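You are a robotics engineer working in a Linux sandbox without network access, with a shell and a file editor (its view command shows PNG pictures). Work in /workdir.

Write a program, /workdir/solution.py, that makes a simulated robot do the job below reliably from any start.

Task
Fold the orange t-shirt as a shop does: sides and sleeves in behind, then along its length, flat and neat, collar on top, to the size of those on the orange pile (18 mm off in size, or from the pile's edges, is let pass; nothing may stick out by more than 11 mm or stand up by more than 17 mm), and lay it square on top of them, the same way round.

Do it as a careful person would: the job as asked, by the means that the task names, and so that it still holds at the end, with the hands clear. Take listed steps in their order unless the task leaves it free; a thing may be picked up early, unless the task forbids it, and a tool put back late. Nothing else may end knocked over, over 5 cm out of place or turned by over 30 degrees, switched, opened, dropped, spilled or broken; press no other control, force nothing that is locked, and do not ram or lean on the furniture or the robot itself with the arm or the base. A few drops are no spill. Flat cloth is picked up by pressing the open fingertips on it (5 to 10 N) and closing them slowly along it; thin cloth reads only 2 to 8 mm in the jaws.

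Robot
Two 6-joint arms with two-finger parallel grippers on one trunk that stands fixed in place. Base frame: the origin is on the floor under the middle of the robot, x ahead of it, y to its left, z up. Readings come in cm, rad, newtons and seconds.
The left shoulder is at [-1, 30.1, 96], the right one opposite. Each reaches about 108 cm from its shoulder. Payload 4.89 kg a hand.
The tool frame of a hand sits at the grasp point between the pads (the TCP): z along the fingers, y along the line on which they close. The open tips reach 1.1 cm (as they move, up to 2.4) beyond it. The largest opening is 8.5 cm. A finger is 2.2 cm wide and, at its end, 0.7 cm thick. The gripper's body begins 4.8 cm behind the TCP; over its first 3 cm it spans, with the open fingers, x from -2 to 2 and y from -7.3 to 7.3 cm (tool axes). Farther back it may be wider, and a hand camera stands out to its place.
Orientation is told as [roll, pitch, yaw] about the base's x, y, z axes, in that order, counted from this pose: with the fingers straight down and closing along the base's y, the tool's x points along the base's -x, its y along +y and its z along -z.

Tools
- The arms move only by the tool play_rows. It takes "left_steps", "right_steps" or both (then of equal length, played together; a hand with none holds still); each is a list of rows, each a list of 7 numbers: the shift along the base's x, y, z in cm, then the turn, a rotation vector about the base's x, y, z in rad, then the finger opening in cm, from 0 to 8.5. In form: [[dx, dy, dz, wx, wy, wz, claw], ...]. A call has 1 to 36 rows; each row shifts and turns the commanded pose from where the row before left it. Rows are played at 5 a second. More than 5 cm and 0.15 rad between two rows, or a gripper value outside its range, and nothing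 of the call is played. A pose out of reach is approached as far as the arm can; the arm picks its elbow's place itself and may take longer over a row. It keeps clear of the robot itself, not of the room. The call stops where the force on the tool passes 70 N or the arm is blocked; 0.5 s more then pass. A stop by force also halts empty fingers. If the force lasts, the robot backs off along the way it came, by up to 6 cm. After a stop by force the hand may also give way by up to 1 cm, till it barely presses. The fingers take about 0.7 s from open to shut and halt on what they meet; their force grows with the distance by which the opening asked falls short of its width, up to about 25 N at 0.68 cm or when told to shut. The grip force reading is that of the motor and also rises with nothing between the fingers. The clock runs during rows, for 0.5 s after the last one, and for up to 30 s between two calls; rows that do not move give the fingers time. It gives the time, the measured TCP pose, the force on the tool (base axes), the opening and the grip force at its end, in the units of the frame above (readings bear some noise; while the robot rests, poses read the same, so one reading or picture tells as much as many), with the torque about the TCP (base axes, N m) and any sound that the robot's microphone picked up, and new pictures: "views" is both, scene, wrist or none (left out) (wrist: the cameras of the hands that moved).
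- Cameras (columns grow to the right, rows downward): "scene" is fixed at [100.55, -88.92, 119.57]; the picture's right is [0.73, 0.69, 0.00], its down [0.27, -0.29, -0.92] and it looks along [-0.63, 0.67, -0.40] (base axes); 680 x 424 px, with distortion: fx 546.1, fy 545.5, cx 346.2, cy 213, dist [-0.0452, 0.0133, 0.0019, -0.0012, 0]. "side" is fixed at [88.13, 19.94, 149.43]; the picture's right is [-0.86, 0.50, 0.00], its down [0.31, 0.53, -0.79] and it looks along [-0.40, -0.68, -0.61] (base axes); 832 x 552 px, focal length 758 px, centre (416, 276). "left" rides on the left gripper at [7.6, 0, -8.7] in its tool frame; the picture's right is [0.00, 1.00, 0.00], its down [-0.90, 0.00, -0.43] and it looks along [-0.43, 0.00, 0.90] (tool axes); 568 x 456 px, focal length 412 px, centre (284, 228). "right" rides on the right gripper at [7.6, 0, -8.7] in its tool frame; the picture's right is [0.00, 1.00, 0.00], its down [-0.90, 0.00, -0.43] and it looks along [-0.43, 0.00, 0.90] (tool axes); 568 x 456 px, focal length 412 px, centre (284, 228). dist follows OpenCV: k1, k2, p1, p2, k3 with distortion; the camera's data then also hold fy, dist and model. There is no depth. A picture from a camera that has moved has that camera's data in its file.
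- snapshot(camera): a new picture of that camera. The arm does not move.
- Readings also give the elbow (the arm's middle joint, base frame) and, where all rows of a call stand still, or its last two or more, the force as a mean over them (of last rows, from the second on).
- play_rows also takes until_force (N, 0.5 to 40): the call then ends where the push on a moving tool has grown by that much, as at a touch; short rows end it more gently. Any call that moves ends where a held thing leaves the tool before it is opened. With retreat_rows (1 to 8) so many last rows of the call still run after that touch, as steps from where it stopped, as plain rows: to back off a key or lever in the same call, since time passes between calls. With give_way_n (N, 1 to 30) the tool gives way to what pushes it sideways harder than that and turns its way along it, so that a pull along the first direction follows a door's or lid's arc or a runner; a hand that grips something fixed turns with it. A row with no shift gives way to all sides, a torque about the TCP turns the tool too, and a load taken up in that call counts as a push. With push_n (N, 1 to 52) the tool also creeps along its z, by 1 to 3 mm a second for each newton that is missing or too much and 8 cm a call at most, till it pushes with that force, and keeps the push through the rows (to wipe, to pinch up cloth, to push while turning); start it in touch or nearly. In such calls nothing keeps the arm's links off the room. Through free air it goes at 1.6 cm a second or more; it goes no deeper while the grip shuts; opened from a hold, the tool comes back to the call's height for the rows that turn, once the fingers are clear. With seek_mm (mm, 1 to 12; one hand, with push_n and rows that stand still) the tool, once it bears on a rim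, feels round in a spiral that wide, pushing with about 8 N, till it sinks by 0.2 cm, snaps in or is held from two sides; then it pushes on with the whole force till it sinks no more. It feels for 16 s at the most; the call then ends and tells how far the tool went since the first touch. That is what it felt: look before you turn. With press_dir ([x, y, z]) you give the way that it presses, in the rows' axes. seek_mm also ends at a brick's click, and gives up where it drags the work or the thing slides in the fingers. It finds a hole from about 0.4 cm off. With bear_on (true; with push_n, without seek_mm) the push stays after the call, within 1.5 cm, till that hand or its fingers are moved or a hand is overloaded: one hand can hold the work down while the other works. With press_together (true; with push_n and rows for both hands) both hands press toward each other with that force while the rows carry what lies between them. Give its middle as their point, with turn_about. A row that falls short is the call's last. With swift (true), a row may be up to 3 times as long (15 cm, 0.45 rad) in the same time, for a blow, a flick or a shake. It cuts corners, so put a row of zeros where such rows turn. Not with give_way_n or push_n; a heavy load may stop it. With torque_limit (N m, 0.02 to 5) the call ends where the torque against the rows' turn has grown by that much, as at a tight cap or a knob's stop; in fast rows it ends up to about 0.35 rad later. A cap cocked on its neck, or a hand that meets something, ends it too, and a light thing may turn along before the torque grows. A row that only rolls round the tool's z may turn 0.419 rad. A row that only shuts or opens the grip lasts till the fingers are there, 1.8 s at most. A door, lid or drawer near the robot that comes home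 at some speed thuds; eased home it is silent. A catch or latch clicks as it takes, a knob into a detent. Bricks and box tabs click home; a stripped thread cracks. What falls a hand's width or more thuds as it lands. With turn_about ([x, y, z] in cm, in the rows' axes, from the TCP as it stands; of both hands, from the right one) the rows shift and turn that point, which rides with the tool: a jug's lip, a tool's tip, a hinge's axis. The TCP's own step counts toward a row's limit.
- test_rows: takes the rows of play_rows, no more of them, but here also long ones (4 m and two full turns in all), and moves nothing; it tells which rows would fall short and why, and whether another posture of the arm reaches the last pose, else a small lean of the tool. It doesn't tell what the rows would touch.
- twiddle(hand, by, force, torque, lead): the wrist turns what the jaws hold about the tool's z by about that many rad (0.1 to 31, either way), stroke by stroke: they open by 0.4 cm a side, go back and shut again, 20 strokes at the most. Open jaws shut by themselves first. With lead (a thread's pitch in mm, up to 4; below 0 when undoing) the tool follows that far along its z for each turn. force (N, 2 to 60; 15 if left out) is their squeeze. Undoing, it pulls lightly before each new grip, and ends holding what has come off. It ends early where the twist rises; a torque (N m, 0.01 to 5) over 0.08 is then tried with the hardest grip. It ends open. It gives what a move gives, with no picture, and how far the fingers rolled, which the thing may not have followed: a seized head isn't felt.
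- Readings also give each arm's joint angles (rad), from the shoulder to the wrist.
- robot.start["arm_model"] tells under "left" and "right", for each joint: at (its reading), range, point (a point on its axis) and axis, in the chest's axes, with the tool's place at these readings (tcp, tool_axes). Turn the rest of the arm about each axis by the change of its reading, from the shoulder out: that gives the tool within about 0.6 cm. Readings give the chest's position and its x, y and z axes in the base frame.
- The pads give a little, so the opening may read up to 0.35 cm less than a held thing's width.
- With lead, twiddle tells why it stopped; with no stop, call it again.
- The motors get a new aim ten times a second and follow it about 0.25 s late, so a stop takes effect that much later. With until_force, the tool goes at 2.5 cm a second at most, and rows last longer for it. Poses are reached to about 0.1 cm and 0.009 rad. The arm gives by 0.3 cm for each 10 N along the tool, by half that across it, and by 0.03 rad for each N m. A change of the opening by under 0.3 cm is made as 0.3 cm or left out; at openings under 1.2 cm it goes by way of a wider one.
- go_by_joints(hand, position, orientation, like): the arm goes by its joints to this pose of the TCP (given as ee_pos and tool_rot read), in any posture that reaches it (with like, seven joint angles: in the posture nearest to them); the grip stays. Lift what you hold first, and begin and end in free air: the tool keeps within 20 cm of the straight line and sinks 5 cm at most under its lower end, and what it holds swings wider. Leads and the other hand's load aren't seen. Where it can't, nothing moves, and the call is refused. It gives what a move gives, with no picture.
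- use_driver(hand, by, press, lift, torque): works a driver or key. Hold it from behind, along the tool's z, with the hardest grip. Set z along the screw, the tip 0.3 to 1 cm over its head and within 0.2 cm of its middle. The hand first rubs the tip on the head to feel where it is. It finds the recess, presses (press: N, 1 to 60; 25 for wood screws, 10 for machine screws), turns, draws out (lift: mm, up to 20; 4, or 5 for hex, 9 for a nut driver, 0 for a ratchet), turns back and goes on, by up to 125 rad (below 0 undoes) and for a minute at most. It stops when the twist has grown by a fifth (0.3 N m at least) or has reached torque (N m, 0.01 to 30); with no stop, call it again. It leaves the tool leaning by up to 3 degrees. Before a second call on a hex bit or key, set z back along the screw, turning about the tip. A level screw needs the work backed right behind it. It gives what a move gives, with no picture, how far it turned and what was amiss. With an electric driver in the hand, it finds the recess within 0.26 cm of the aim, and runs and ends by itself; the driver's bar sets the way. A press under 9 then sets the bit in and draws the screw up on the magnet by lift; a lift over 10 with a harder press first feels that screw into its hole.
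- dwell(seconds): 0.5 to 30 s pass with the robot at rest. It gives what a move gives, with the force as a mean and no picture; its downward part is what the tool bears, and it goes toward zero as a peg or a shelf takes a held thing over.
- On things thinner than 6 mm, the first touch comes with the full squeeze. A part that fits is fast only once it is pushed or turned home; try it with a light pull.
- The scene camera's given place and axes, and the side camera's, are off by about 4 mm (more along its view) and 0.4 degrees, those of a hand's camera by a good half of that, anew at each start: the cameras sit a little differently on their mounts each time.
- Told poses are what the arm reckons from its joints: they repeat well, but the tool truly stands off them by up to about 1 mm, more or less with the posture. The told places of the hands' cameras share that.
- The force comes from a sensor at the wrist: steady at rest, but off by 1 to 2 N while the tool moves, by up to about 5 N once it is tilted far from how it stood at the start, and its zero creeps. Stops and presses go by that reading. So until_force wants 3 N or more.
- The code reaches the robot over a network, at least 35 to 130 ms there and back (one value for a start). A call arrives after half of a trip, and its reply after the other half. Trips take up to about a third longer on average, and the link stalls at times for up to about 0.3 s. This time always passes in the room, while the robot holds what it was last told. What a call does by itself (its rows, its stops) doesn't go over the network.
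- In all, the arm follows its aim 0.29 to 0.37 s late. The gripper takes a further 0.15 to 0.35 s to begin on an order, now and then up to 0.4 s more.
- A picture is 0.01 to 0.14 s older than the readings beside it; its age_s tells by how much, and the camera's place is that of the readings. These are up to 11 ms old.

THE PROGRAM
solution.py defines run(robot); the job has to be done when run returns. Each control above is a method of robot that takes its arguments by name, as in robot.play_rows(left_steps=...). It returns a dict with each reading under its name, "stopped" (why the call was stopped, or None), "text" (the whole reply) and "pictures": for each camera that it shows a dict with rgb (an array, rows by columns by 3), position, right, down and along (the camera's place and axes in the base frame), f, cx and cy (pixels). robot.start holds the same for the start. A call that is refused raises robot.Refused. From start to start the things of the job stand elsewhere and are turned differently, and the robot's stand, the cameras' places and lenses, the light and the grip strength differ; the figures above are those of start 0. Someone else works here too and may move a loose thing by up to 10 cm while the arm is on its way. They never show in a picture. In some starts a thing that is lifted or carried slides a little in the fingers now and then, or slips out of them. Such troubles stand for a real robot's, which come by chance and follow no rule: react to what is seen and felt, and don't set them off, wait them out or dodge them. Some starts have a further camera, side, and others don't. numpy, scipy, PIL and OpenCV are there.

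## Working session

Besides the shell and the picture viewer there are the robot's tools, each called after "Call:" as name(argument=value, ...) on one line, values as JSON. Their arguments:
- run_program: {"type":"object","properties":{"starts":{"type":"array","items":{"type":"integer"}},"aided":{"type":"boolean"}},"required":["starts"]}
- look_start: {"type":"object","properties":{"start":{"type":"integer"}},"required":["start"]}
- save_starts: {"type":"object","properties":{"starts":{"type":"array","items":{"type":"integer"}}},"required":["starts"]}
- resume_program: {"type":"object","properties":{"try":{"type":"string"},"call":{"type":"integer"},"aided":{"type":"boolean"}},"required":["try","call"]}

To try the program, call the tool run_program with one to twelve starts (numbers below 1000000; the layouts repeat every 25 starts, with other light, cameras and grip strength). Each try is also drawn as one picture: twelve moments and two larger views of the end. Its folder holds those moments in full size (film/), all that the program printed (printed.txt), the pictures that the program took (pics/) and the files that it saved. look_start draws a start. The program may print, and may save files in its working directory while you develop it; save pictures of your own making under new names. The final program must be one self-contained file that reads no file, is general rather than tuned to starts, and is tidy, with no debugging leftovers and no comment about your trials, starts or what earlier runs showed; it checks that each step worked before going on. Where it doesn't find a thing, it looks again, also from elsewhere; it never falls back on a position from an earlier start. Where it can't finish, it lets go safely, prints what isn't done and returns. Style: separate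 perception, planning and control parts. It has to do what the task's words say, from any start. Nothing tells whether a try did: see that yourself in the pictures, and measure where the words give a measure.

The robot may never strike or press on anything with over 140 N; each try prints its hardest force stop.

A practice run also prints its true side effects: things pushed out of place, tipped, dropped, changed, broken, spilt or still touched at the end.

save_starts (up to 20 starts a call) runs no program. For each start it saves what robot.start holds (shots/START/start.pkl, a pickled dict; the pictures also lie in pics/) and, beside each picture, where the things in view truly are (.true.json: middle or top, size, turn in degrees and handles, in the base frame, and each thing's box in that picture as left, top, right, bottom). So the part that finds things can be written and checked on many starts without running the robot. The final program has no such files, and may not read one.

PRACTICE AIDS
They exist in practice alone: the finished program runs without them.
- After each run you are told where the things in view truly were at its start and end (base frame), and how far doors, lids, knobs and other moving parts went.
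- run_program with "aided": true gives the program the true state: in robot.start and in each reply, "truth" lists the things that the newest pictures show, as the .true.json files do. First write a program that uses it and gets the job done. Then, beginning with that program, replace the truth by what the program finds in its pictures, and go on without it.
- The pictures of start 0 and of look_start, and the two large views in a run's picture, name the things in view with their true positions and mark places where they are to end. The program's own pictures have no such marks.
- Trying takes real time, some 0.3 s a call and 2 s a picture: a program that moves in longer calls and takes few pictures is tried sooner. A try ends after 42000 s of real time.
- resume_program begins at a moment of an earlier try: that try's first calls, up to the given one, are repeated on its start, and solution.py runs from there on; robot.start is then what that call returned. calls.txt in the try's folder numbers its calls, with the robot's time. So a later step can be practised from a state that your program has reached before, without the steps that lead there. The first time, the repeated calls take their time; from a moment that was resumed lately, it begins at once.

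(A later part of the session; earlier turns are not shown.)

```bash
cd /workdir && cat dev/c_control.py
```

```text
# ---------------------------------------------------------------- control
ROWS_PER_CALL, WIDE_OPEN, CLOSING_STEPS = 36, 8.5, 2


def tip_length(opening):
    """How far the fingertips reach beyond the TCP at an opening."""
    return TIP_LENGTH - (5.72 - np.sqrt(5.72 ** 2 - (opening / 2 - 0.49) ** 2))


def rows_through(poses, openings):
    """The rows that lead through poses given as (place of the shut fingertips, yaw, tilt)."""
    places = [tip - TIP_LENGTH * finger_direction(tilt) for tip, _, tilt in poses]
    turns = [attitude(yaw, tilt) for _, yaw, tilt in poses]
    return [[*(q - p), *(b * a.inv()).as_rotvec(), opening]
            for p, q, a, b, opening in zip(places, places[1:], turns, turns[1:], openings)]


class Arms:
    """Moves the two hands and keeps the newest readings."""

    def __init__(self, robot):
        self.robot = robot
        self.reading = dict(robot.start)
        self.grip = {h: 0.0 if self.reading[h + "_grip_force"] > 8 else min(self.opening(h), WIDE_OPEN) for h in HANDS}
        self.yaw = {h: self.reading[h + "_tool_rot"][2] for h in HANDS}

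    def position(self, hand):
        return np.array(self.reading[hand + "_ee_pos"], float)

    def turn(self, hand):
        return Rotation.from_euler("xyz", self.reading[hand + "_tool_rot"])

    def tip(self, hand):
        return self.position(hand) + TIP_LENGTH * self.turn(hand).apply(-UP)

    def force(self, hand):
        return np.array(self.reading[hand + "_contact_force"], float)

    def opening(self, hand):
        return float(self.reading[hand + "_opening"])

    def holds(self, hand):
        return self.grip[hand] == 0 and self.opening(hand) > 0.08

    def play(self, rows, **options):
        """Plays rows, given by hand; returns why they were stopped, or None."""
        count = len(next(iter(rows.values())))
        for first in range(0, count, ROWS_PER_CALL):
            steps = {h + "_steps": np.asarray(r, float)[first:first + ROWS_PER_CALL].tolist() for h, r in rows.items()}
            reply = self.robot.play_rows(**steps, **options)
            self.reading.update(reply)
            for hand in rows:
                self.grip[hand] = steps[hand + "_steps"][-1][6]
                self.yaw[hand] += wrap(self.present_yaw(hand) - self.yaw[hand] - np.sum(steps[hand + "_steps"], 0)[5]) \
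                    + np.sum(steps[hand + "_steps"], 0)[5]
            if reply["stopped"]:
                return reply["stopped"]
        return None

    def present_yaw(self, hand):
        _, _, z, w = self.turn(hand).as_quat()
        return 2 * np.arctan2(z, w)

    def present_tilt(self, hand):
        swing = (self.turn(hand) * attitude(-self.present_yaw(hand))).as_rotvec()
        return np.array([-swing[1], swing[0]])

    def rows_along(self, routes, speed):
        """Rows that take hands together through lists of (tip, yaw, tilt), easing in and out."""
        stops = {h: [[*self.tip(h), self.yaw[h], *self.present_tilt(h)]] for h in routes}
        for waypoint in zip(*routes.values()):
            tips = [tip for tip, _, _ in waypoint]
            for hand, (tip, yaw, tilt) in zip(routes, waypoint):
                stops[hand].append([*tip, yaw, *easy_tilt(hand, tip, tilt + splay(tip, tips))[0]])
        stops = {h: np.array(s) for h, s in stops.items()}
        legs = np.array([np.diff(s, axis=0) for s in stops.values()])
        spans = np.maximum(np.linalg.norm(legs[..., :3], axis=-1) / (speed / 5), np.linalg.norm(legs[..., 3:], axis=-1) / 0.135)
        marks = np.concatenate([[0], np.cumsum(spans.max(0) + 1e-3)])
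        pace = np.ones(int(np.ceil(marks[-1] + 1)))
        pace[[0, -1]] = 0.5
        times = np.concatenate([[0], np.cumsum(pace)]) * marks[-1] / pace.sum()
        rows = {}
        for hand, table in stops.items():
            states = np.transpose([np.interp(times, marks, column) for column in table.T])
            rows[hand] = rows_through([(s[:3], s[3], s[4:]) for s in states], itertools.repeat(self.grip[hand]))
        return rows

    def travel(self, routes, speed=22.0):
        """Follows routes to their ends."""
        for _ in range(3):
            stopped = self.play(self.rows_along(routes, speed))
            if stopped:
                raise Mishap(stopped)
            if max(distance(self.tip(h), route[-1][0]) for h, route in routes.items()) < 1.0:
                return
            routes = {h: route[-1:] for h, route in routes.items()}
        if max(distance(self.tip(h), route[-1][0]) for h, route in routes.items()) > 5.0:
            raise Mishap("a place is out of reach")

    def picture(self, hand):
        return self.robot.snapshot(camera=hand)["pictures"][hand]


class Hands:
    """The things that the hands do with cloth."""

    def __init__(self, arms, table_z):
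        self.arms, self.table_z = arms, table_z
        self.rest = {"left": np.array([44.0, max(arms.tip("left")[1], 20) + 18]), "right": np.array([44.0, arms.tip("right")[1] - 8])}

    def raised(self, hand, height=16.0):
        tip = self.arms.tip(hand)
        return at_height(tip, max(tip[2], self.table_z + height)), self.arms.yaw[hand], self.arms.present_tilt(hand)

    def make_way(self, hand):
        """Takes an idle hand out of the other's way."""
        self.arms.travel({hand: [self.raised(hand), (at_height(self.rest[hand], self.table_z + 42), 0.0, NO_TILT)]})

    def photograph(self, places, aim):
        """Pictures from hands held above places, turned toward a line x = aim; also tipped forward if aim is None."""
        routes = {}
        for hand, place in places.items():
            self.arms.grip[hand] = WIDE_OPEN
            tip = np.array(place, float)
            while True:
                pitch = 0.445 - np.arctan2(aim - tip[0] + 4, tip[2] + 12 - self.table_z)
                if reach_margin(hand, tip, np.array([-pitch, 0])) > 2.2 or tip[0] < 38:
                    break
                tip -= (1.0, 0.0, 0.2)
            routes[hand] = [self.raised(hand), (tip, 0.0, np.array([-pitch, 0]))]
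        self.arms.travel(routes)
        return [self.arms.picture(hand) for hand in places]

    def pinch_poses(self, hand, grasp, yaw, lean, openings):
        """The tool's (tip, yaw, tilt) at each opening while the pinning finger stays in its place."""
        poses = []
        for opening in openings:
            dip = np.array(grasp.sweep) * min(grasp.dip / max(opening, 0.9), 0.3)
            tilt = easy_tilt(hand, at_height(grasp.xy, self.table_z + 4), lean)[0] + dip
            closing = attitude(yaw, tilt).apply((0, 1, 0))
            sweep = closing * np.sign(closing[:2] @ grasp.sweep)
            tip = at_height(grasp.xy, self.table_z + grasp.thickness) - sweep * opening / 2
            poses.append((tip + finger_direction(tilt) * (TIP_LENGTH - tip_length(opening)), tilt, abs(closing[2]) * opening / 2))
        rise = max(self.table_z + 0.1 + poses[0][2] - poses[0][0][2] + TIP_LENGTH - tip_length(openings[0]), 0)
        return [(tip + rise * UP, yaw, tilt) for tip, tilt, _ in poses]

    def pinch(self, grasps, yaws, force=6.0):
        """Presses the open fingertips on the cloth and shuts them."""
        arms, routes, rows = self.arms, {}, {}
        for hand, grasp in grasps.items():
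            arms.grip[hand] = grasp.opening
            lean = splay(grasp.xy, [g.xy for g in grasps.values()])
            openings = [*np.linspace(grasp.opening, 1.4, CLOSING_STEPS + 1), 0, 0]
            poses = self.pinch_poses(hand, grasp, yaws[hand], lean, np.maximum(openings, grasp.thickness))
            tip, yaw, tilt = poses[0]
            routes[hand] = [(tip + height * UP, yaw, tilt - lean) for height in (14, 3, 0)]
            rows[hand] = rows_through(poses, openings[1:])
        arms.travel(routes)
        for _ in range(3):
            arms.play({h: [[0, 0, 0, 0, 0, 0, g.opening]] * 3 for h, g in grasps.items()}, push_n=force)
            if min(arms.force(hand)[2] for hand in grasps) > force / 2:
                break
        arms.play(rows)
        if not all(arms.holds(hand) for hand in grasps):
            raise EmptyPinch("a pinch caught nothing")

    def release(self, hands, stroke=NO_TILT, opening=3.2):
        """Opens, strokes the pinched edge down along `stroke` and rises."""
        push = at_height(stroke, 0)
        rows = [[0, 0, 0.02, 0, 0, 0, opening]] * 4 + [[*(push * k + UP * rise), 0, 0, 0, opening]
                                                       for k, rise in ((0.3, 0.05), (0.35, 0.05), (0.35, 0.3), (0.2, 1.5), (0, 3), (0, 4))]
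        self.arms.play({hand: rows for hand in hands})

    def put_down(self):
        """Lowers whatever is still held to the table and lets go."""
        arms = self.arms
        shut = [hand for hand in HANDS if arms.grip[hand] == 0]
        holding = [hand for hand in shut if arms.holds(hand) and arms.tip(hand)[2] > self.table_z + 12]
        if holding:
            arms.play(arms.rows_along({h: [(at_height(arms.tip(h), self.table_z + 10), arms.yaw[h], NO_TILT)] for h in holding}, 18))
        if shut:
            self.release(shut, opening=5.0)

    def stretch(self, across, most):
        """Parts the hands till the cloth between them is just taut, or to a gap of `most`; returns the gap."""
        arms = self.arms
        steps = int(np.ceil(most - distance(arms.tip("left"), arms.tip("right"))))
        if steps > 1:
            step = (most - distance(arms.tip("left"), arms.tip("right"))) / steps / 2
            if arms.play({h: [[*(SIDE[h] * step * across), 0, 0, 0, 0, 0]] * steps for h in HANDS}, until_force=3.5):
                return distance(arms.tip("left"), arms.tip("right")) - 1.5
        return most

    def hanging(self):
        pass

    def check_hold(self, hands):
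        if not all(self.arms.holds(hand) for hand in hands):
            raise Mishap("the shirt slipped out")

    def hang_and_lay(self, move):
        """Lifts the shirt till it hangs free, then draws it down onto the table or the pile."""
        arms, grasps, hang, lay = self.arms, move.grasps, move.hang, move.lay
        pair = len(grasps) == 2
        line = grasps["left"].xy - grasps["right"].xy if pair else lay.across
        swing, gap = wrap(angle_of(lay.across) - angle_of(line)), np.linalg.norm(line) - 0.5 if pair else 0.0
        turns = {h: swing + wrap(angle_of(-SIDE[h] * line) - angle_of(g.ridge)) if pair
                 else wrap(angle_of(-lay.drag) - angle_of(g.ridge), np.pi) for h, g in grasps.items()}
        yaws = choose_yaws(grasps, {h: (lay.end + SIDE[h] * lay.across * hang.gap / 2, turns[h]) for h in grasps})
        self.pinch(grasps, yaws, 6.0 + 4 * (max(g.thickness for g in grasps.values()) > 0.9))

        def stop(hand, middle, height, share=1.0):
            place = middle + SIDE[hand] * gap / 2 * heading(angle_of(line) + share * swing)
            return at_height(place, self.table_z + height), yaws[hand] + share * turns[hand], NO_TILT

        start, high = np.mean([g.xy for g in grasps.values()], 0), lay.level + hang.depth + 2
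        top = lay.end - (hang.depth + LAY_EXTRA) * lay.drag
        path = [(start, 3.0, 0), (start + 0.6 * (move.middle - start), 0.55 * high, 0),
                (move.middle + 0.2 * (top - move.middle), high, 0.25), (top, high, 1)]
        arms.travel({h: [stop(h, *point) for point in path] for h in grasps})
        self.check_hold(grasps)
        self.hanging()
        if pair:
            gap = self.stretch(lay.across, hang.gap)
        path = [(hang.depth + LAY_EXTRA, hang.depth + 2), *((LAY_EXTRA + k * hang.depth, 1 + k * hang.depth) for k in (0.75, 0.5, 0.25)),
                (LAY_EXTRA + 1, lay.height + 1.2), (0, lay.height)]
        arms.travel({h: [stop(h, lay.end - back * lay.drag, lay.level + height) for back, height in path] for h in grasps},
                    speed=19 if hang.depth > 30 else 12)
        self.check_hold(grasps)
        self.release(grasps, lay.stroke * lay.drag)

    def fold_over(self, fold):
        """Carries pinched edges in an arc to their targets."""
        grasps, targets = fold.grasps, fold.targets
        yaws = choose_yaws(grasps, {h: (targets[h], 0.0) for h in grasps})
        self.pinch(grasps, yaws)
        routes = {hand: [] for hand in grasps}
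        for (hand, grasp), angle in itertools.product(grasps.items(), np.linspace(0, np.pi, 9)[1:]):
            share, radius = (1 - np.cos(angle)) / 2, distance(grasp.xy, targets[hand]) / 2
            height = fold.height * share + fold.arc * radius * np.sin(angle)
            routes[hand].append((at_height(grasp.xy + share * (targets[hand] - grasp.xy), self.table_z + height), yaws[hand], NO_TILT))
        self.arms.travel(routes, speed=16)
        self.check_hold(grasps)
        self.release(grasps, fold.stroke * unit(sum(targets[h] - g.xy for h, g in grasps.items())))
```

```bash
cd /workdir && cat dev/d_job.py dev/x_debug.py dev/e9.py
```

```text
# ---------------------------------------------------------------- the job
TABLE_Z, PILE_HEIGHT = 74.0, 4.1


class Job:
    def __init__(self, robot):
        self.arms = Arms(robot)
        self.hands = Hands(self.arms, TABLE_Z)
        self.table = self.pile = self.cloth = self.view = None

    def survey(self):
        lanes = {"left": max(self.arms.tip("left")[1], 20), "right": self.arms.tip("right")[1]}
        places = {hand: (42, y, TABLE_Z + 55) for hand, y in lanes.items()}
        pictures = self.hands.photograph(places, 48) + self.hands.photograph(places, 76)
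        self.view = TopView(pictures, TABLE_Z + 0.5)
        heap, pile = sorted(self.view.blobs(150)[:2], key=pile_likeness)
        near, far, left = table_bounds(self.view, points_of(heap).mean(0))
        near = near or 20.0
        self.table = Table(TABLE_Z, near, far or near + 70, left or lanes["left"] + 40)
        self.pile = box_round(pile)
        self.cloth = Cloth(self.view, heap)
        self.find_pile()

    def view_pile(self, height):
        x, y = self.pile.frame.origin
        pictures = self.hands.photograph({"right": (x - 2, y, TABLE_Z + 40)}, x)
        view = TopView(pictures, TABLE_Z + height)
        return view, min(view.blobs(150), key=lambda blob: distance(points_of(blob).mean(0), (x, y)))

    def find_pile(self):
        self.pile = folded_shirt_box(*self.view_pile(PILE_HEIGHT - 1))

    def look(self, middle, height=0.5):
        places = {hand: (middle[0] - 3, middle[1] + SIDE[hand] * 15, TABLE_Z + 48) for hand in HANDS}
        pictures = self.hands.photograph(places, middle[0] - 6) + self.hands.photograph(places, middle[0] + 10)
        self.view = TopView(pictures, TABLE_Z + height)
        self.view.orange &= self.pile.outside(MAP_XY) > 3
        self.cloth = Cloth(self.view, self.view.blobs()[0])
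        return self.cloth

    def perform(self, move, height=0.5):
        for hand in set(HANDS) - set(move.grasps):
            self.hands.make_way(hand)
        self.hands.hang_and_lay(move)
        self.look(move.outcome, height)

    def spread(self):
        """Takes the shirt up and lays it down again till it lies flat, face up."""
        moves = []
        for _ in range(12):
            cloth, table, pile = self.cloth, self.table, self.pile
            flat = cloth.flat_frame is not None
            if flat and cloth.face_up(cloth.drapes[0]):
                return
            if moves and moves[-1].name == "string":
                move = ends_move(cloth, table, pile) or string_move(cloth, table, pile, moves[-1].lay.end)
            else:
                move = corner_move(cloth, table, pile, [] if flat else [m.name for m in moves[-2:]]) or string_move(cloth, table, pile)
            try:
                self.perform(move)
                moves.append(move)
            except Mishap:
                self.hands.put_down()
                self.look(cloth.middle)
        raise Mishap("the shirt would not lie flat")

    def locate(self, up, low, high):
        frame = self.cloth.locate(up, low, high)
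        if self.cloth.match(frame, low, high) < 0.8:
            raise Mishap("a fold went wrong")
        return frame

    def fold_sides(self):
        """Folds both sides in behind; the shirt is left face down. Returns its frame."""
        move = crease_move(self.cloth, self.cloth.flat_frame, self.table, self.pile)
        self.perform(move, 0.7)
        up = move.lay.across * np.sign(-move.lay.across[0])
        half = FOLDED_SIZE[0] / 2
        sign = np.sign(move.lay.drag @ normal_of(up))
        frame = self.locate(up, *sorted((sign * half, -sign * np.inf)))
        self.hands.fold_over(side_fold(self.cloth, frame, -sign * half, self.table))
        self.look(frame.world(SHIRT_MIDDLE), 0.8)
        return self.locate(frame.up, -half, half)

    def fold_length(self, frame):
        self.hands.fold_over(length_fold(self.cloth, frame, self.table))
        self.look(frame.world((0, 35)), 1.2)
        return self.cloth.box(frame.up)


import time


class Spy:
    """Development wrapper: logs every call."""
    def __init__(s, robot):
        s.r = robot; s.start = robot.start; s.t0 = time.time(); s.n = 0; s.truth = robot.start.get('truth'); s.Refused = robot.Refused; s.k = 0
        s.f = open('log.txt', 'w')
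    def note(s, *a):
        print(*a, file=s.f, flush=True)
    def __getattr__(s, name):
        def call(**k):
            res = getattr(s.r, name)(**k); s.n += 1
            if res.get('truth'): s.truth = res['truth']
            if name == 'snapshot': s.note(f"#{s.n} snap {k['camera']}")
            elif name == 'test_rows': s.note(f"#{s.n} test", res['text'][:200])
            elif 'clock' in res:
                hs = [h for h in HANDS if h + '_steps' in k] or HANDS
                opts = {a: b for a, b in k.items() if not a.endswith('_steps')}
                s.note(f"#{s.n} [{time.time()-s.t0:.0f}s] t={res['clock']} n={len(k.get(hs[0]+'_steps',[]))}", opts or '', res['stopped'] or '',
                       *[f"{h[0].upper()}{np.round(res[h+'_ee_pos'],1).tolist()} {np.round(res[h+'_tool_rot'],2).tolist()} F{res[h+'_contact_force']} o{res[h+'_opening']} g{res[h+'_grip_force']}".replace(', ', ',') for h in hs],
                       *[l for l in res['text'].split('\n') if 'short' in l or 'sound' in l])
            return res
        return call
    def shirt(s):
        return next((t for t in s.truth or [] if t['name'] == 'orange t-shirt'), None)
    def show(s, view, name, marks=(), lines=(), mask=None):
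        im = np.ascontiguousarray(view.rgb[..., ::-1])
        s.k += 1
        cv2.imwrite(f'raw{s.k:02d}_{name}.png', im)
        t = s.shirt()
        if t:
            for p, l in zip(t['own_corners'] + [t['neck']], ['H', 'h', 'S', 's', 'N']):
                cv2.circle(im, s.px(p), 2, (255, 0, 0), -1); cv2.putText(im, l, s.px(p), 0, .45, (255, 0, 0), 1)
            s.note('  truth', s.k, name, {a: t[a] for a in ('own_corners', 'neck', 'top_z', 'lies_open', 'corners')})
        s.last = (f'top{s.k:02d}_{name}.png', im)
        s.add(marks, lines)
    def px(s, p):
        return tuple(int(round(float(c))) for c in xy_to_cell(np.asarray(p)[:2])[::-1])
    def add(s, marks=(), lines=(), colour=(255, 255, 0)):
        name, im = s.last
        for p in marks: cv2.circle(im, s.px(p), 4, (0, 255, 0), 1)
        for l in lines: cv2.polylines(im, [np.array([s.px(p) for p in l])], False, colour, 1)
        cv2.imwrite(name, im)


def dense(P, n=12):
    return np.vstack([a + (b - a) * np.linspace(0, 1, n)[:, None] for a, b in zip(P, np.roll(P, -1, 0))])


def spy(robot):
    global SPY
    SPY = Spy(robot); SPY.step = 'survey'

    def hook(cls, name, before=None, after=None):
        old = getattr(cls, name)
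        def new(self, *a, **k):
            if before: before(self, *a, **k)
            r = old(self, *a, **k)
            if after: after(self, r, *a, **k)
            return r
        setattr(cls, name, new)

    def looked(j, r, *a, **k):
        flat, cr = j.cloth.drapes; d = flat if flat.match > cr[0].match - .02 else cr[0]
        SPY.show(j.view, SPY.step, lines=[d.place(dense(OUTLINE))] if SPY.step not in ('fold', 'survey', 'string', 'crease', 'turnover', 'transfer', 'strip') else [])
        SPY.note('  LOOK', SPY.k, SPY.step, 'flat', round(flat.match, 3), 'creased', round(cr[0].match, 3), 'area', round(j.cloth.mask.sum() * CELL ** 2), 'face_up', j.cloth.face_up(d), 'FLAT' if j.cloth.flat_frame else '')

    def moving(h, move):
        SPY.step = move.name
        SPY.note('MOVE', move.name, 'end', move.lay.end.round(1), 'drag', move.lay.drag.round(2), 'cost', round(move.lay.cost, 1))

    def folding(h, fold):
        grasps, targets = fold.grasps, fold.targets
        SPY.step = 'fold'; SPY.note('FOLD', {n: (g.xy.round(1), targets[n].round(1)) for n, g in grasps.items()}); SPY.add(list(targets.values()))

    def pinching(h, grasps, *a, **k):
        if hasattr(SPY, 'last'):
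            SPY.add(lines=[np.array([g.xy + normal_of(g.ridge) * g.opening / 2, g.xy - normal_of(g.ridge) * g.opening / 2, g.xy, g.xy + g.ridge]) - np.array(g.sweep) * g.opening / 2 for g in grasps.values()], colour=(0, 255, 0))

    def located(j, f, up, low, high):
        c = j.cloth
        SPY.note('  LOCATE', f.origin.round(1), round(np.degrees(angle_of(f.up)), 1), 'match', round(c.match(f, low, high), 3))
        for sg in (1, -1): SPY.note('    side', sg, c.profile(f, 0, sg, range(2, 45, 4)).round(1).tolist())
        for sg in (1, -1): SPY.note('    end', sg, c.profile(f, 1, sg, range(-9, 10, 3)).round(1).tolist())
        SPY.add(lines=[f.world(np.clip(dense(OUTLINE), (low, -9), (high, 99)))])

    hook(Hands, 'hanging', after=lambda h, r: SPY.step in ('transfer', 'turnover') and SPY.snapshot(camera='scene'))
    hook(Job, 'locate', after=located)
    hook(Job, 'look', after=looked); hook(Job, 'survey', after=looked)
    hook(Hands, 'hang_and_lay', before=moving); hook(Hands, 'fold_over', before=folding); hook(Hands, 'pinch', before=pinching)
    return SPY


def report_box(c, b):
    f = b.frame
    SPY.note('  BOX', f.origin.round(1), round(np.degrees(angle_of(f.up)), 1), b.size.round(1))
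    for sg in (1, -1): SPY.note('    side', sg, c.profile(f, 0, sg, range(-10, 11, 2)).round(1).tolist())
    for sg in (1, -1): SPY.note('    end', sg, c.profile(f, 1, sg, range(-9, 10, 3)).round(1).tolist())



def show_pile(j):
    pile = j.pile
    j.hands.make_way('left')
    v, m = j.view_pile(PILE_HEIGHT + 1)
    SPY.show(v, 'placed', lines=[pile.frame.world(np.array([(1, 1), (1, -1), (-1, -1), (-1, 1), (1, 1)]) * pile.size / 2)])
    report_box(Cloth(v, m), pile)
    t = SPY.shirt()
    if t: SPY.note('  true corners in pile frame', pile.frame.local(np.array(t['corners'])[:, :2]).round(1).tolist(), 'neck', pile.frame.local(t['neck'][:2]).round(1), t['neck'][2], 'top', t['top_z'])
    SPY.snapshot(camera='scene')
    if 'side' in SPY.start['pictures']: SPY.snapshot(camera='side')


def run(robot):
    global CLOSING_STEPS
    import os
    j = Job(spy(robot)); note = SPY.note
    variant = int(os.path.basename(os.getcwd()).split('_')[0].replace('m', os.environ.get('V', '0'))) % 2
    note('variant', variant)
    j.table = Table(74.0, 25.75, 96.75, 64.5); j.pile = Box(Frame((58.72, -34.51), heading(np.radians(-21.8))), np.array([20.84, 23.44]))
    j.hands.rest = {'left': np.array([44., 50]), 'right': np.array([44., -40])}
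    SPY.step = 'strip'
    j.look(np.array([62., 17.6]), 0.8)
    half = FOLDED_SIZE[0] / 2
    frame = j.locate(heading(np.radians(125.4)), -half, half)
    try:
        if variant == 0:
            fold = length_fold(j.cloth, frame, j.table); fold.stroke = 3.5
        else:
            fold = collar_fold(j.cloth, frame, j.table)
        j.hands.fold_over(fold)
        j.look(frame.world((0, 12 if variant else 35)), 1.2)
        package = j.cloth.box(-frame.up if variant else frame.up)
        report_box(j.cloth, package)
        CLOSING_STEPS = 3
        j.hands.hang_and_lay(turnover_move(j.cloth, package, j.pile.frame, PILE_HEIGHT, not variant))
        show_pile(j)
    except Mishap as m:
        print('gave up', m)
```

View /workdir/view/m.jpg

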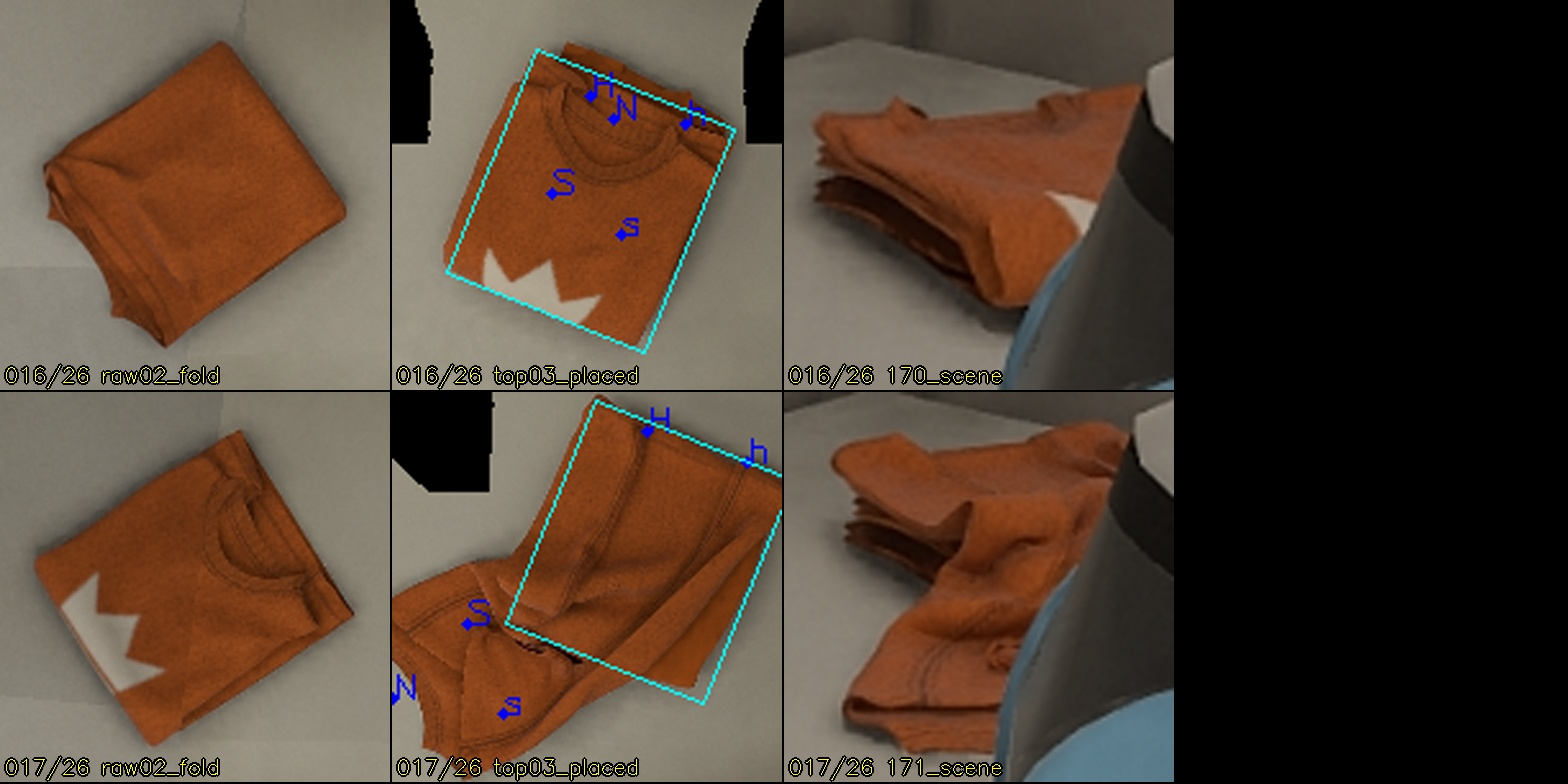

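```bash
cd /workdir && cat tools/endview.py && ls runs | tail -20 && cat runs/016_start26/log.txt | cut -c1-330 && ls runs/016_start26 runs/016_start26/*/
```

```text
import sys,glob,json; sys.path.insert(0,'tools')
from vz import *
# endview.py runs... : package, placed, scene and side crops
ims=[]
def crop(im,cx,cy,half,size=390):
    im=np.pad(im,((400,400),(400,400),(0,0))); cx,cy=int(cx)+400,int(cy)+400
    return cv2.resize(im[cy-half:cy+half,cx-half:cx+half],(size,size),interpolation=cv2.INTER_CUBIC)
def blob(im,which):
    r,g=im[...,0].astype(int),im[...,1].astype(int); m=(r-g>0.25*(r+g))&(r>40)
    n,lab,st,ce=cv2.connectedComponentsWithStats(cv2.morphologyEx(m.astype(np.uint8),cv2.MORPH_CLOSE,np.ones((5,5)))); ok=[i for i in range(1,n) if st[i,4]>600]
    if not ok: return None
    i=min(ok,key=lambda i:ce[i,0]) if which=='left' else max(ok,key=lambda i:st[i,4]); return st[i,0]+st[i,2]//2,st[i,1]+st[i,3]//2,int(max(st[i,2],st[i,3])*.6)
for d in sys.argv[1:]:
    tag=d.rstrip('/').split('/')[-1].replace('_start','/')
    fs=sorted(glob.glob(d+'/raw*fold.png'))[-1:]+sorted(glob.glob(d+'/top*placed.png'))[-1:]+sorted(glob.glob(d+'/pics/*scene.png'))[-1:]+sorted(glob.glob(d+'/pics/*side.png'))[1:][-1:]
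    row=[]
    for f in fs:
        im=cv2.imread(f)[...,::-1]; b=blob(im,'left' if 'raw' in f else 'big')
        if b: row.append(label(crop(im,b[0],b[1],76 if 'pics' not in f else b[2]),tag+' '+os.path.basename(f)[:-4]))
    ims+=row+[np.zeros((390,390,3),np.uint8)]*(4-len(row))
save('view/m.jpg',tile(ims,4))
008_start1
009_start4
010_start0
010_start1
010_start17
010_start3
010_start4
010_start8
011_start26
011_start28
011_start29
011_start33
011_start42
011_start50
012_start26
013_start26
014_start26
015_start26
016_start26
017_start26
variant 0
#1 [1s] t=251.3 n=3   L[59.9,32.6,124.2] [-0.0,0.43,-0.0] F[1.1,-1.3,-1.0] o8.53 g0.0 R[52.8,2.6,122.9] [-0.0,0.31,-0.01] F[1.4,-0.6,0.3] o8.48 g0.1
#2 snap left
#3 snap right
#4 [2s] t=253.0 n=3   L[59.4,32.6,124.4] [0.0,0.17,0.0] F[0.0,-0.2,0.6] o8.53 g0.1 R[56.2,2.6,123.7] [0.0,0.12,0.0] F[0.7,0.5,0.0] o8.48 g0.2
#5 snap left
#6 snap right
  truth 1 strip {'own_corners': [[78.2, 1.9, 75.2], [71.4, -4.1, 75.1], [57.7, 30.8, 75.4], [50.3, 26.2, 75.2]], 'neck': [49.1, 37.1, 74.2], 'top_z': 76.5, 'lies_open': 0.56, 'corners': [[41.0, 30.5, 74.4], [67.3, -7.8, 74.2], [84.7, 4.2, 74.7], [57.3, 41.8, 75.0]]}
  LOOK 1 strip flat 0.651 creased 0.873 area 995 face_up None 
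  LOCATE [75.8 -1.5] 125.4 match 0.949
    side 1 [10.6, 10.7, 10.6, 10.6, 10.6, 10.5, 10.4, 10.3, 10.5, 10.4, 10.3]
    side -1 [-10.7, -10.7, -10.7, -10.6, -10.6, -10.6, -10.5, -10.3, -10.3, -10.5, -10.6]
    end 1 [46.5, 48.1, 46.9, 46.8, 47.7, 48.4, 46.6]
    end -1 [-0.5, -0.1, -0.0, -0.0, 0.0, 0.0, 0.1]
FOLD {'left': (array([81.3,  5.1]), array([57.5, 38.6])), 'right': (array([67.5, -4.1]), array([44.3, 28.6]))}
#7 [12s] t=259.8 n=23   L[82.8,3.6,76.9] [-0.01,-0.17,-2.52] F[0.3,-0.9,0.7] o3.87 g0.1 R[68.3,-5.9,76.9] [-0.0,-0.17,0.62] F[-0.5,-0.6,0.3] o3.95 g0.1
#8 [24s] t=261.1 n=3 {'push_n': 6.0}  L[82.7,3.6,76.7] [-0.01,-0.17,-2.52] F[0.5,-0.8,3.7] o3.87 g0.8 R[68.4,-5.8,76.6] [-0.0,-0.18,0.62] F[-2.1,-1.6,4.6] o3.95 g0.6
#9 [39s] t=262.6 n=4   L[81.8,4.8,76.9] [-0.01,-0.17,-2.52] F[0.6,-1.3,4.0] o0.36 g26.7 R[67.5,-4.6,76.9] [-0.01,-0.18,0.62] F[0.0,-1.4,4.6] o0.47 g27.6
#10 [87s] t=267.2 n=19   L[57.7,39.0,78.5] [0.0,-0.17,-2.52] F[0.4,-0.5,1.2] o0.36 g27.2 R[43.9,28.4,78.4] [0.01,-0.18,0.62] F[-0.1,-0.5,1.5] o0.47 g26.9
#11 [112s] t=270.5 n=10   L[55.2,42.4,87.4] [0.0,-0.17,-2.52] F[0.3,0.0,-0.1] o3.17 g0.1 R[41.5,31.8,87.2] [0.01,-0.17,0.62] F[-0.4,-1.0,-0.3] o3.2 g0.0
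#12 [115s] t=275.7 n=22   L[53.4,42.0,124.2] [0.0,0.42,-0.0] F[1.3,-0.8,-1.7] o8.53 g0.0 R[44.1,11.9,122.5] [-0.0,0.27,0.0] F[0.9,-0.3,0.5] o8.48 g0.1
#13 snap left
#14 snap right
#15 [116s] t=277.2 n=3   L[52.9,42.0,124.4] [0.0,0.17,-0.0] F[0.7,-0.5,-0.4] o8.53 g0.0 R[48.7,12.0,123.6] [0.0,0.11,-0.01] F[0.4,-0.1,-0.7] o8.48 g0.0
#16 snap left
#17 snap right
  truth 2 fold {'own_corners': [[52.6, 38.2, 75.0], [44.6, 33.4, 74.6], [58.0, 30.6, 75.0], [50.6, 26.0, 75.1]], 'neck': [49.5, 36.8, 74.2], 'top_z': 77.9, 'lies_open': 0.28, 'corners': [[40.7, 30.0, 76.3], [53.4, 12.2, 74.9], [70.8, 24.4, 75.0], [58.7, 41.7, 74.9]]}
  LOOK 2 fold flat 0.507 creased 0.639 area 492 face_up None 
  BOX [55.2 27.7] 124.2 [21.2 24.5]
    side 1 [10.4, 10.3, 10.4, 10.5, 10.5, 10.6, 10.6, 10.6, 10.7, 10.9, 10.9]
    side -1 [-10.8, -10.7, -10.6, -10.5, -10.5, -10.5, -10.7, -10.7, -10.8, -10.6, -10.2]
    end 1 [10.6, 12.1, 11.1, 10.8, 11.3, 12.3, 10.4]
    end -1 [-11.7, -11.9, -12.1, -12.2, -12.2, -12.3, -12.3]
MOVE turnover end [ 65.3 -37.2] drag [ 0.93 -0.37] cost 0.0
#18 [124s] t=283.4 n=24   L[57.1,40.6,76.9] [0.1,-0.17,-2.55] F[-0.2,0.2,1.2] o4.52 g0.6 R[42.4,30.6,77.0] [-0.1,-0.16,0.61] F[-0.1,-0.3,1.2] o4.52 g0.8
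#19 [137s] t=284.7 n=3 {'push_n': 10.0}  L[57.1,40.6,76.7] [0.1,-0.16,-2.55] F[0.4,-0.1,6.3] o4.55 g1.3 R[42.5,30.5,76.6] [-0.1,-0.16,0.61] F[-1.0,0.1,6.3] o4.55 g1.2
#20 [181s] t=287.2 n=5   L[57.8,39.6,77.0] [0.3,-0.16,-2.57] F[-2.1,0.9,7.8] o0.57 g17.2 R[43.2,29.4,76.9] [-0.31,-0.16,0.63] F[-1.4,-1.4,8.5] o0.44 g22.8
#21 [243s] t=292.4 n=22   L[47.7,-20.8,101.6] [-0.0,-0.17,-1.95] F[-0.5,-0.6,-0.8] o0.52 g16.7 R[41.3,-37.0,101.5] [0.01,-0.17,1.19] F[1.1,-0.2,0.2] o0.39 g22.8
#22 snap scene
#23 [287s] t=296.0 n=14   L[68.5,-28.5,83.0] [0.13,-0.23,-1.97] F[-1.6,-1.6,0.3] o0.52 g16.4 R[62.0,-45.5,83.1] [-0.0,-0.16,1.19] F[-0.1,0.6,-0.6] o0.39 g22.0
#24 [310s] t=298.6 n=10   L[71.7,-29.7,83.3] [0.14,-0.23,-1.97] F[-1.1,-1.1,0.6] o3.2 g0.0 R[66.6,-47.3,83.6] [-0.0,-0.16,1.19] F[0.0,0.0,0.0] o3.2 g0.0 left hand out of reach, approached as far as the arm can: row 7 (row 7: joint 3 at its end (1 is at the shoulder); short by 1.4 cm and 0.0 rad)
#25 [314s] t=304.1 n=24   L[44.0,50.0,118.4] [-0.0,0.0,0.0] F[-0.2,-0.7,0.6] o3.2 g0.1
#26 [316s] t=307.5 n=13   R[57.4,-34.5,116.3] [0.01,0.33,0.0] F[1.6,0.4,-0.4] o8.48 g0.0
#27 snap right
  truth 3 placed {'own_corners': [[69.0, -34.4, 79.7], [66.3, -43.7, 79.6], [59.5, -30.7, 79.5], [55.5, -37.5, 79.4]], 'neck': [66.8, -36.8, 78.7], 'top_z': 81.2, 'lies_open': 0.29, 'corners': [[44.5, -39.1, 77.0], [65.0, -48.6, 78.5], [73.9, -29.5, 79.1], [53.0, -19.5, 76.7]]}
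  BOX [ 58.7 -34.5] -21.8 [20.8 23.4]
    side 1 [11.6, 11.6, 11.6, 11.7, 11.7, 11.7, 11.7, 11.5, 11.4, 11.2, 10.7]
    side -1 [-9.5, -9.8, -9.8, -10.0, -10.1, -10.2, -10.4, -10.4, -10.6, -10.7, -10.9]
    end 1 [12.3, 13.0, 13.0, 13.3, 13.7, 13.7, 11.8]
    end -1 [-11.7, -11.8, -11.5, -9.4, -9.2, -9.4, -11.3]
  true corners in pile frame [[-9.5, -11.5], [-10.8, 11.1], [10.3, 12.2], [11.8, -10.9]] neck [0.9 8.4] 78.7 top 81.2
#28 snap scene
runs/016_start26:
calls.txt
film
film.png
log.txt
pics
printed.txt
raw01_strip.png
raw02_fold.png
raw03_placed.png
solution.py
top01_strip.png
top02_fold.png
top03_placed.png

runs/016_start26/film/:
00_250s.png
01_250s.png
02_267s.png
03_267s.png
04_283s.png
05_283s.png
06_292s.png
07_292s.png
08_308s.png
09_308s.png
10_308s.png
11_308s.png

runs/016_start26/pics/:
140_right.json
140_right.png
142_left.json
142_left.png
143_right.json
143_right.png
145_left.json
145_left.png
146_right.json
146_right.png
154_left.json
154_left.png
155_right.json
155_right.png
157_left.json
157_left.png
158_right.json
158_right.png
164_scene.json
164_scene.png
169_right.json
169_right.png
170_scene.json
170_scene.png
```

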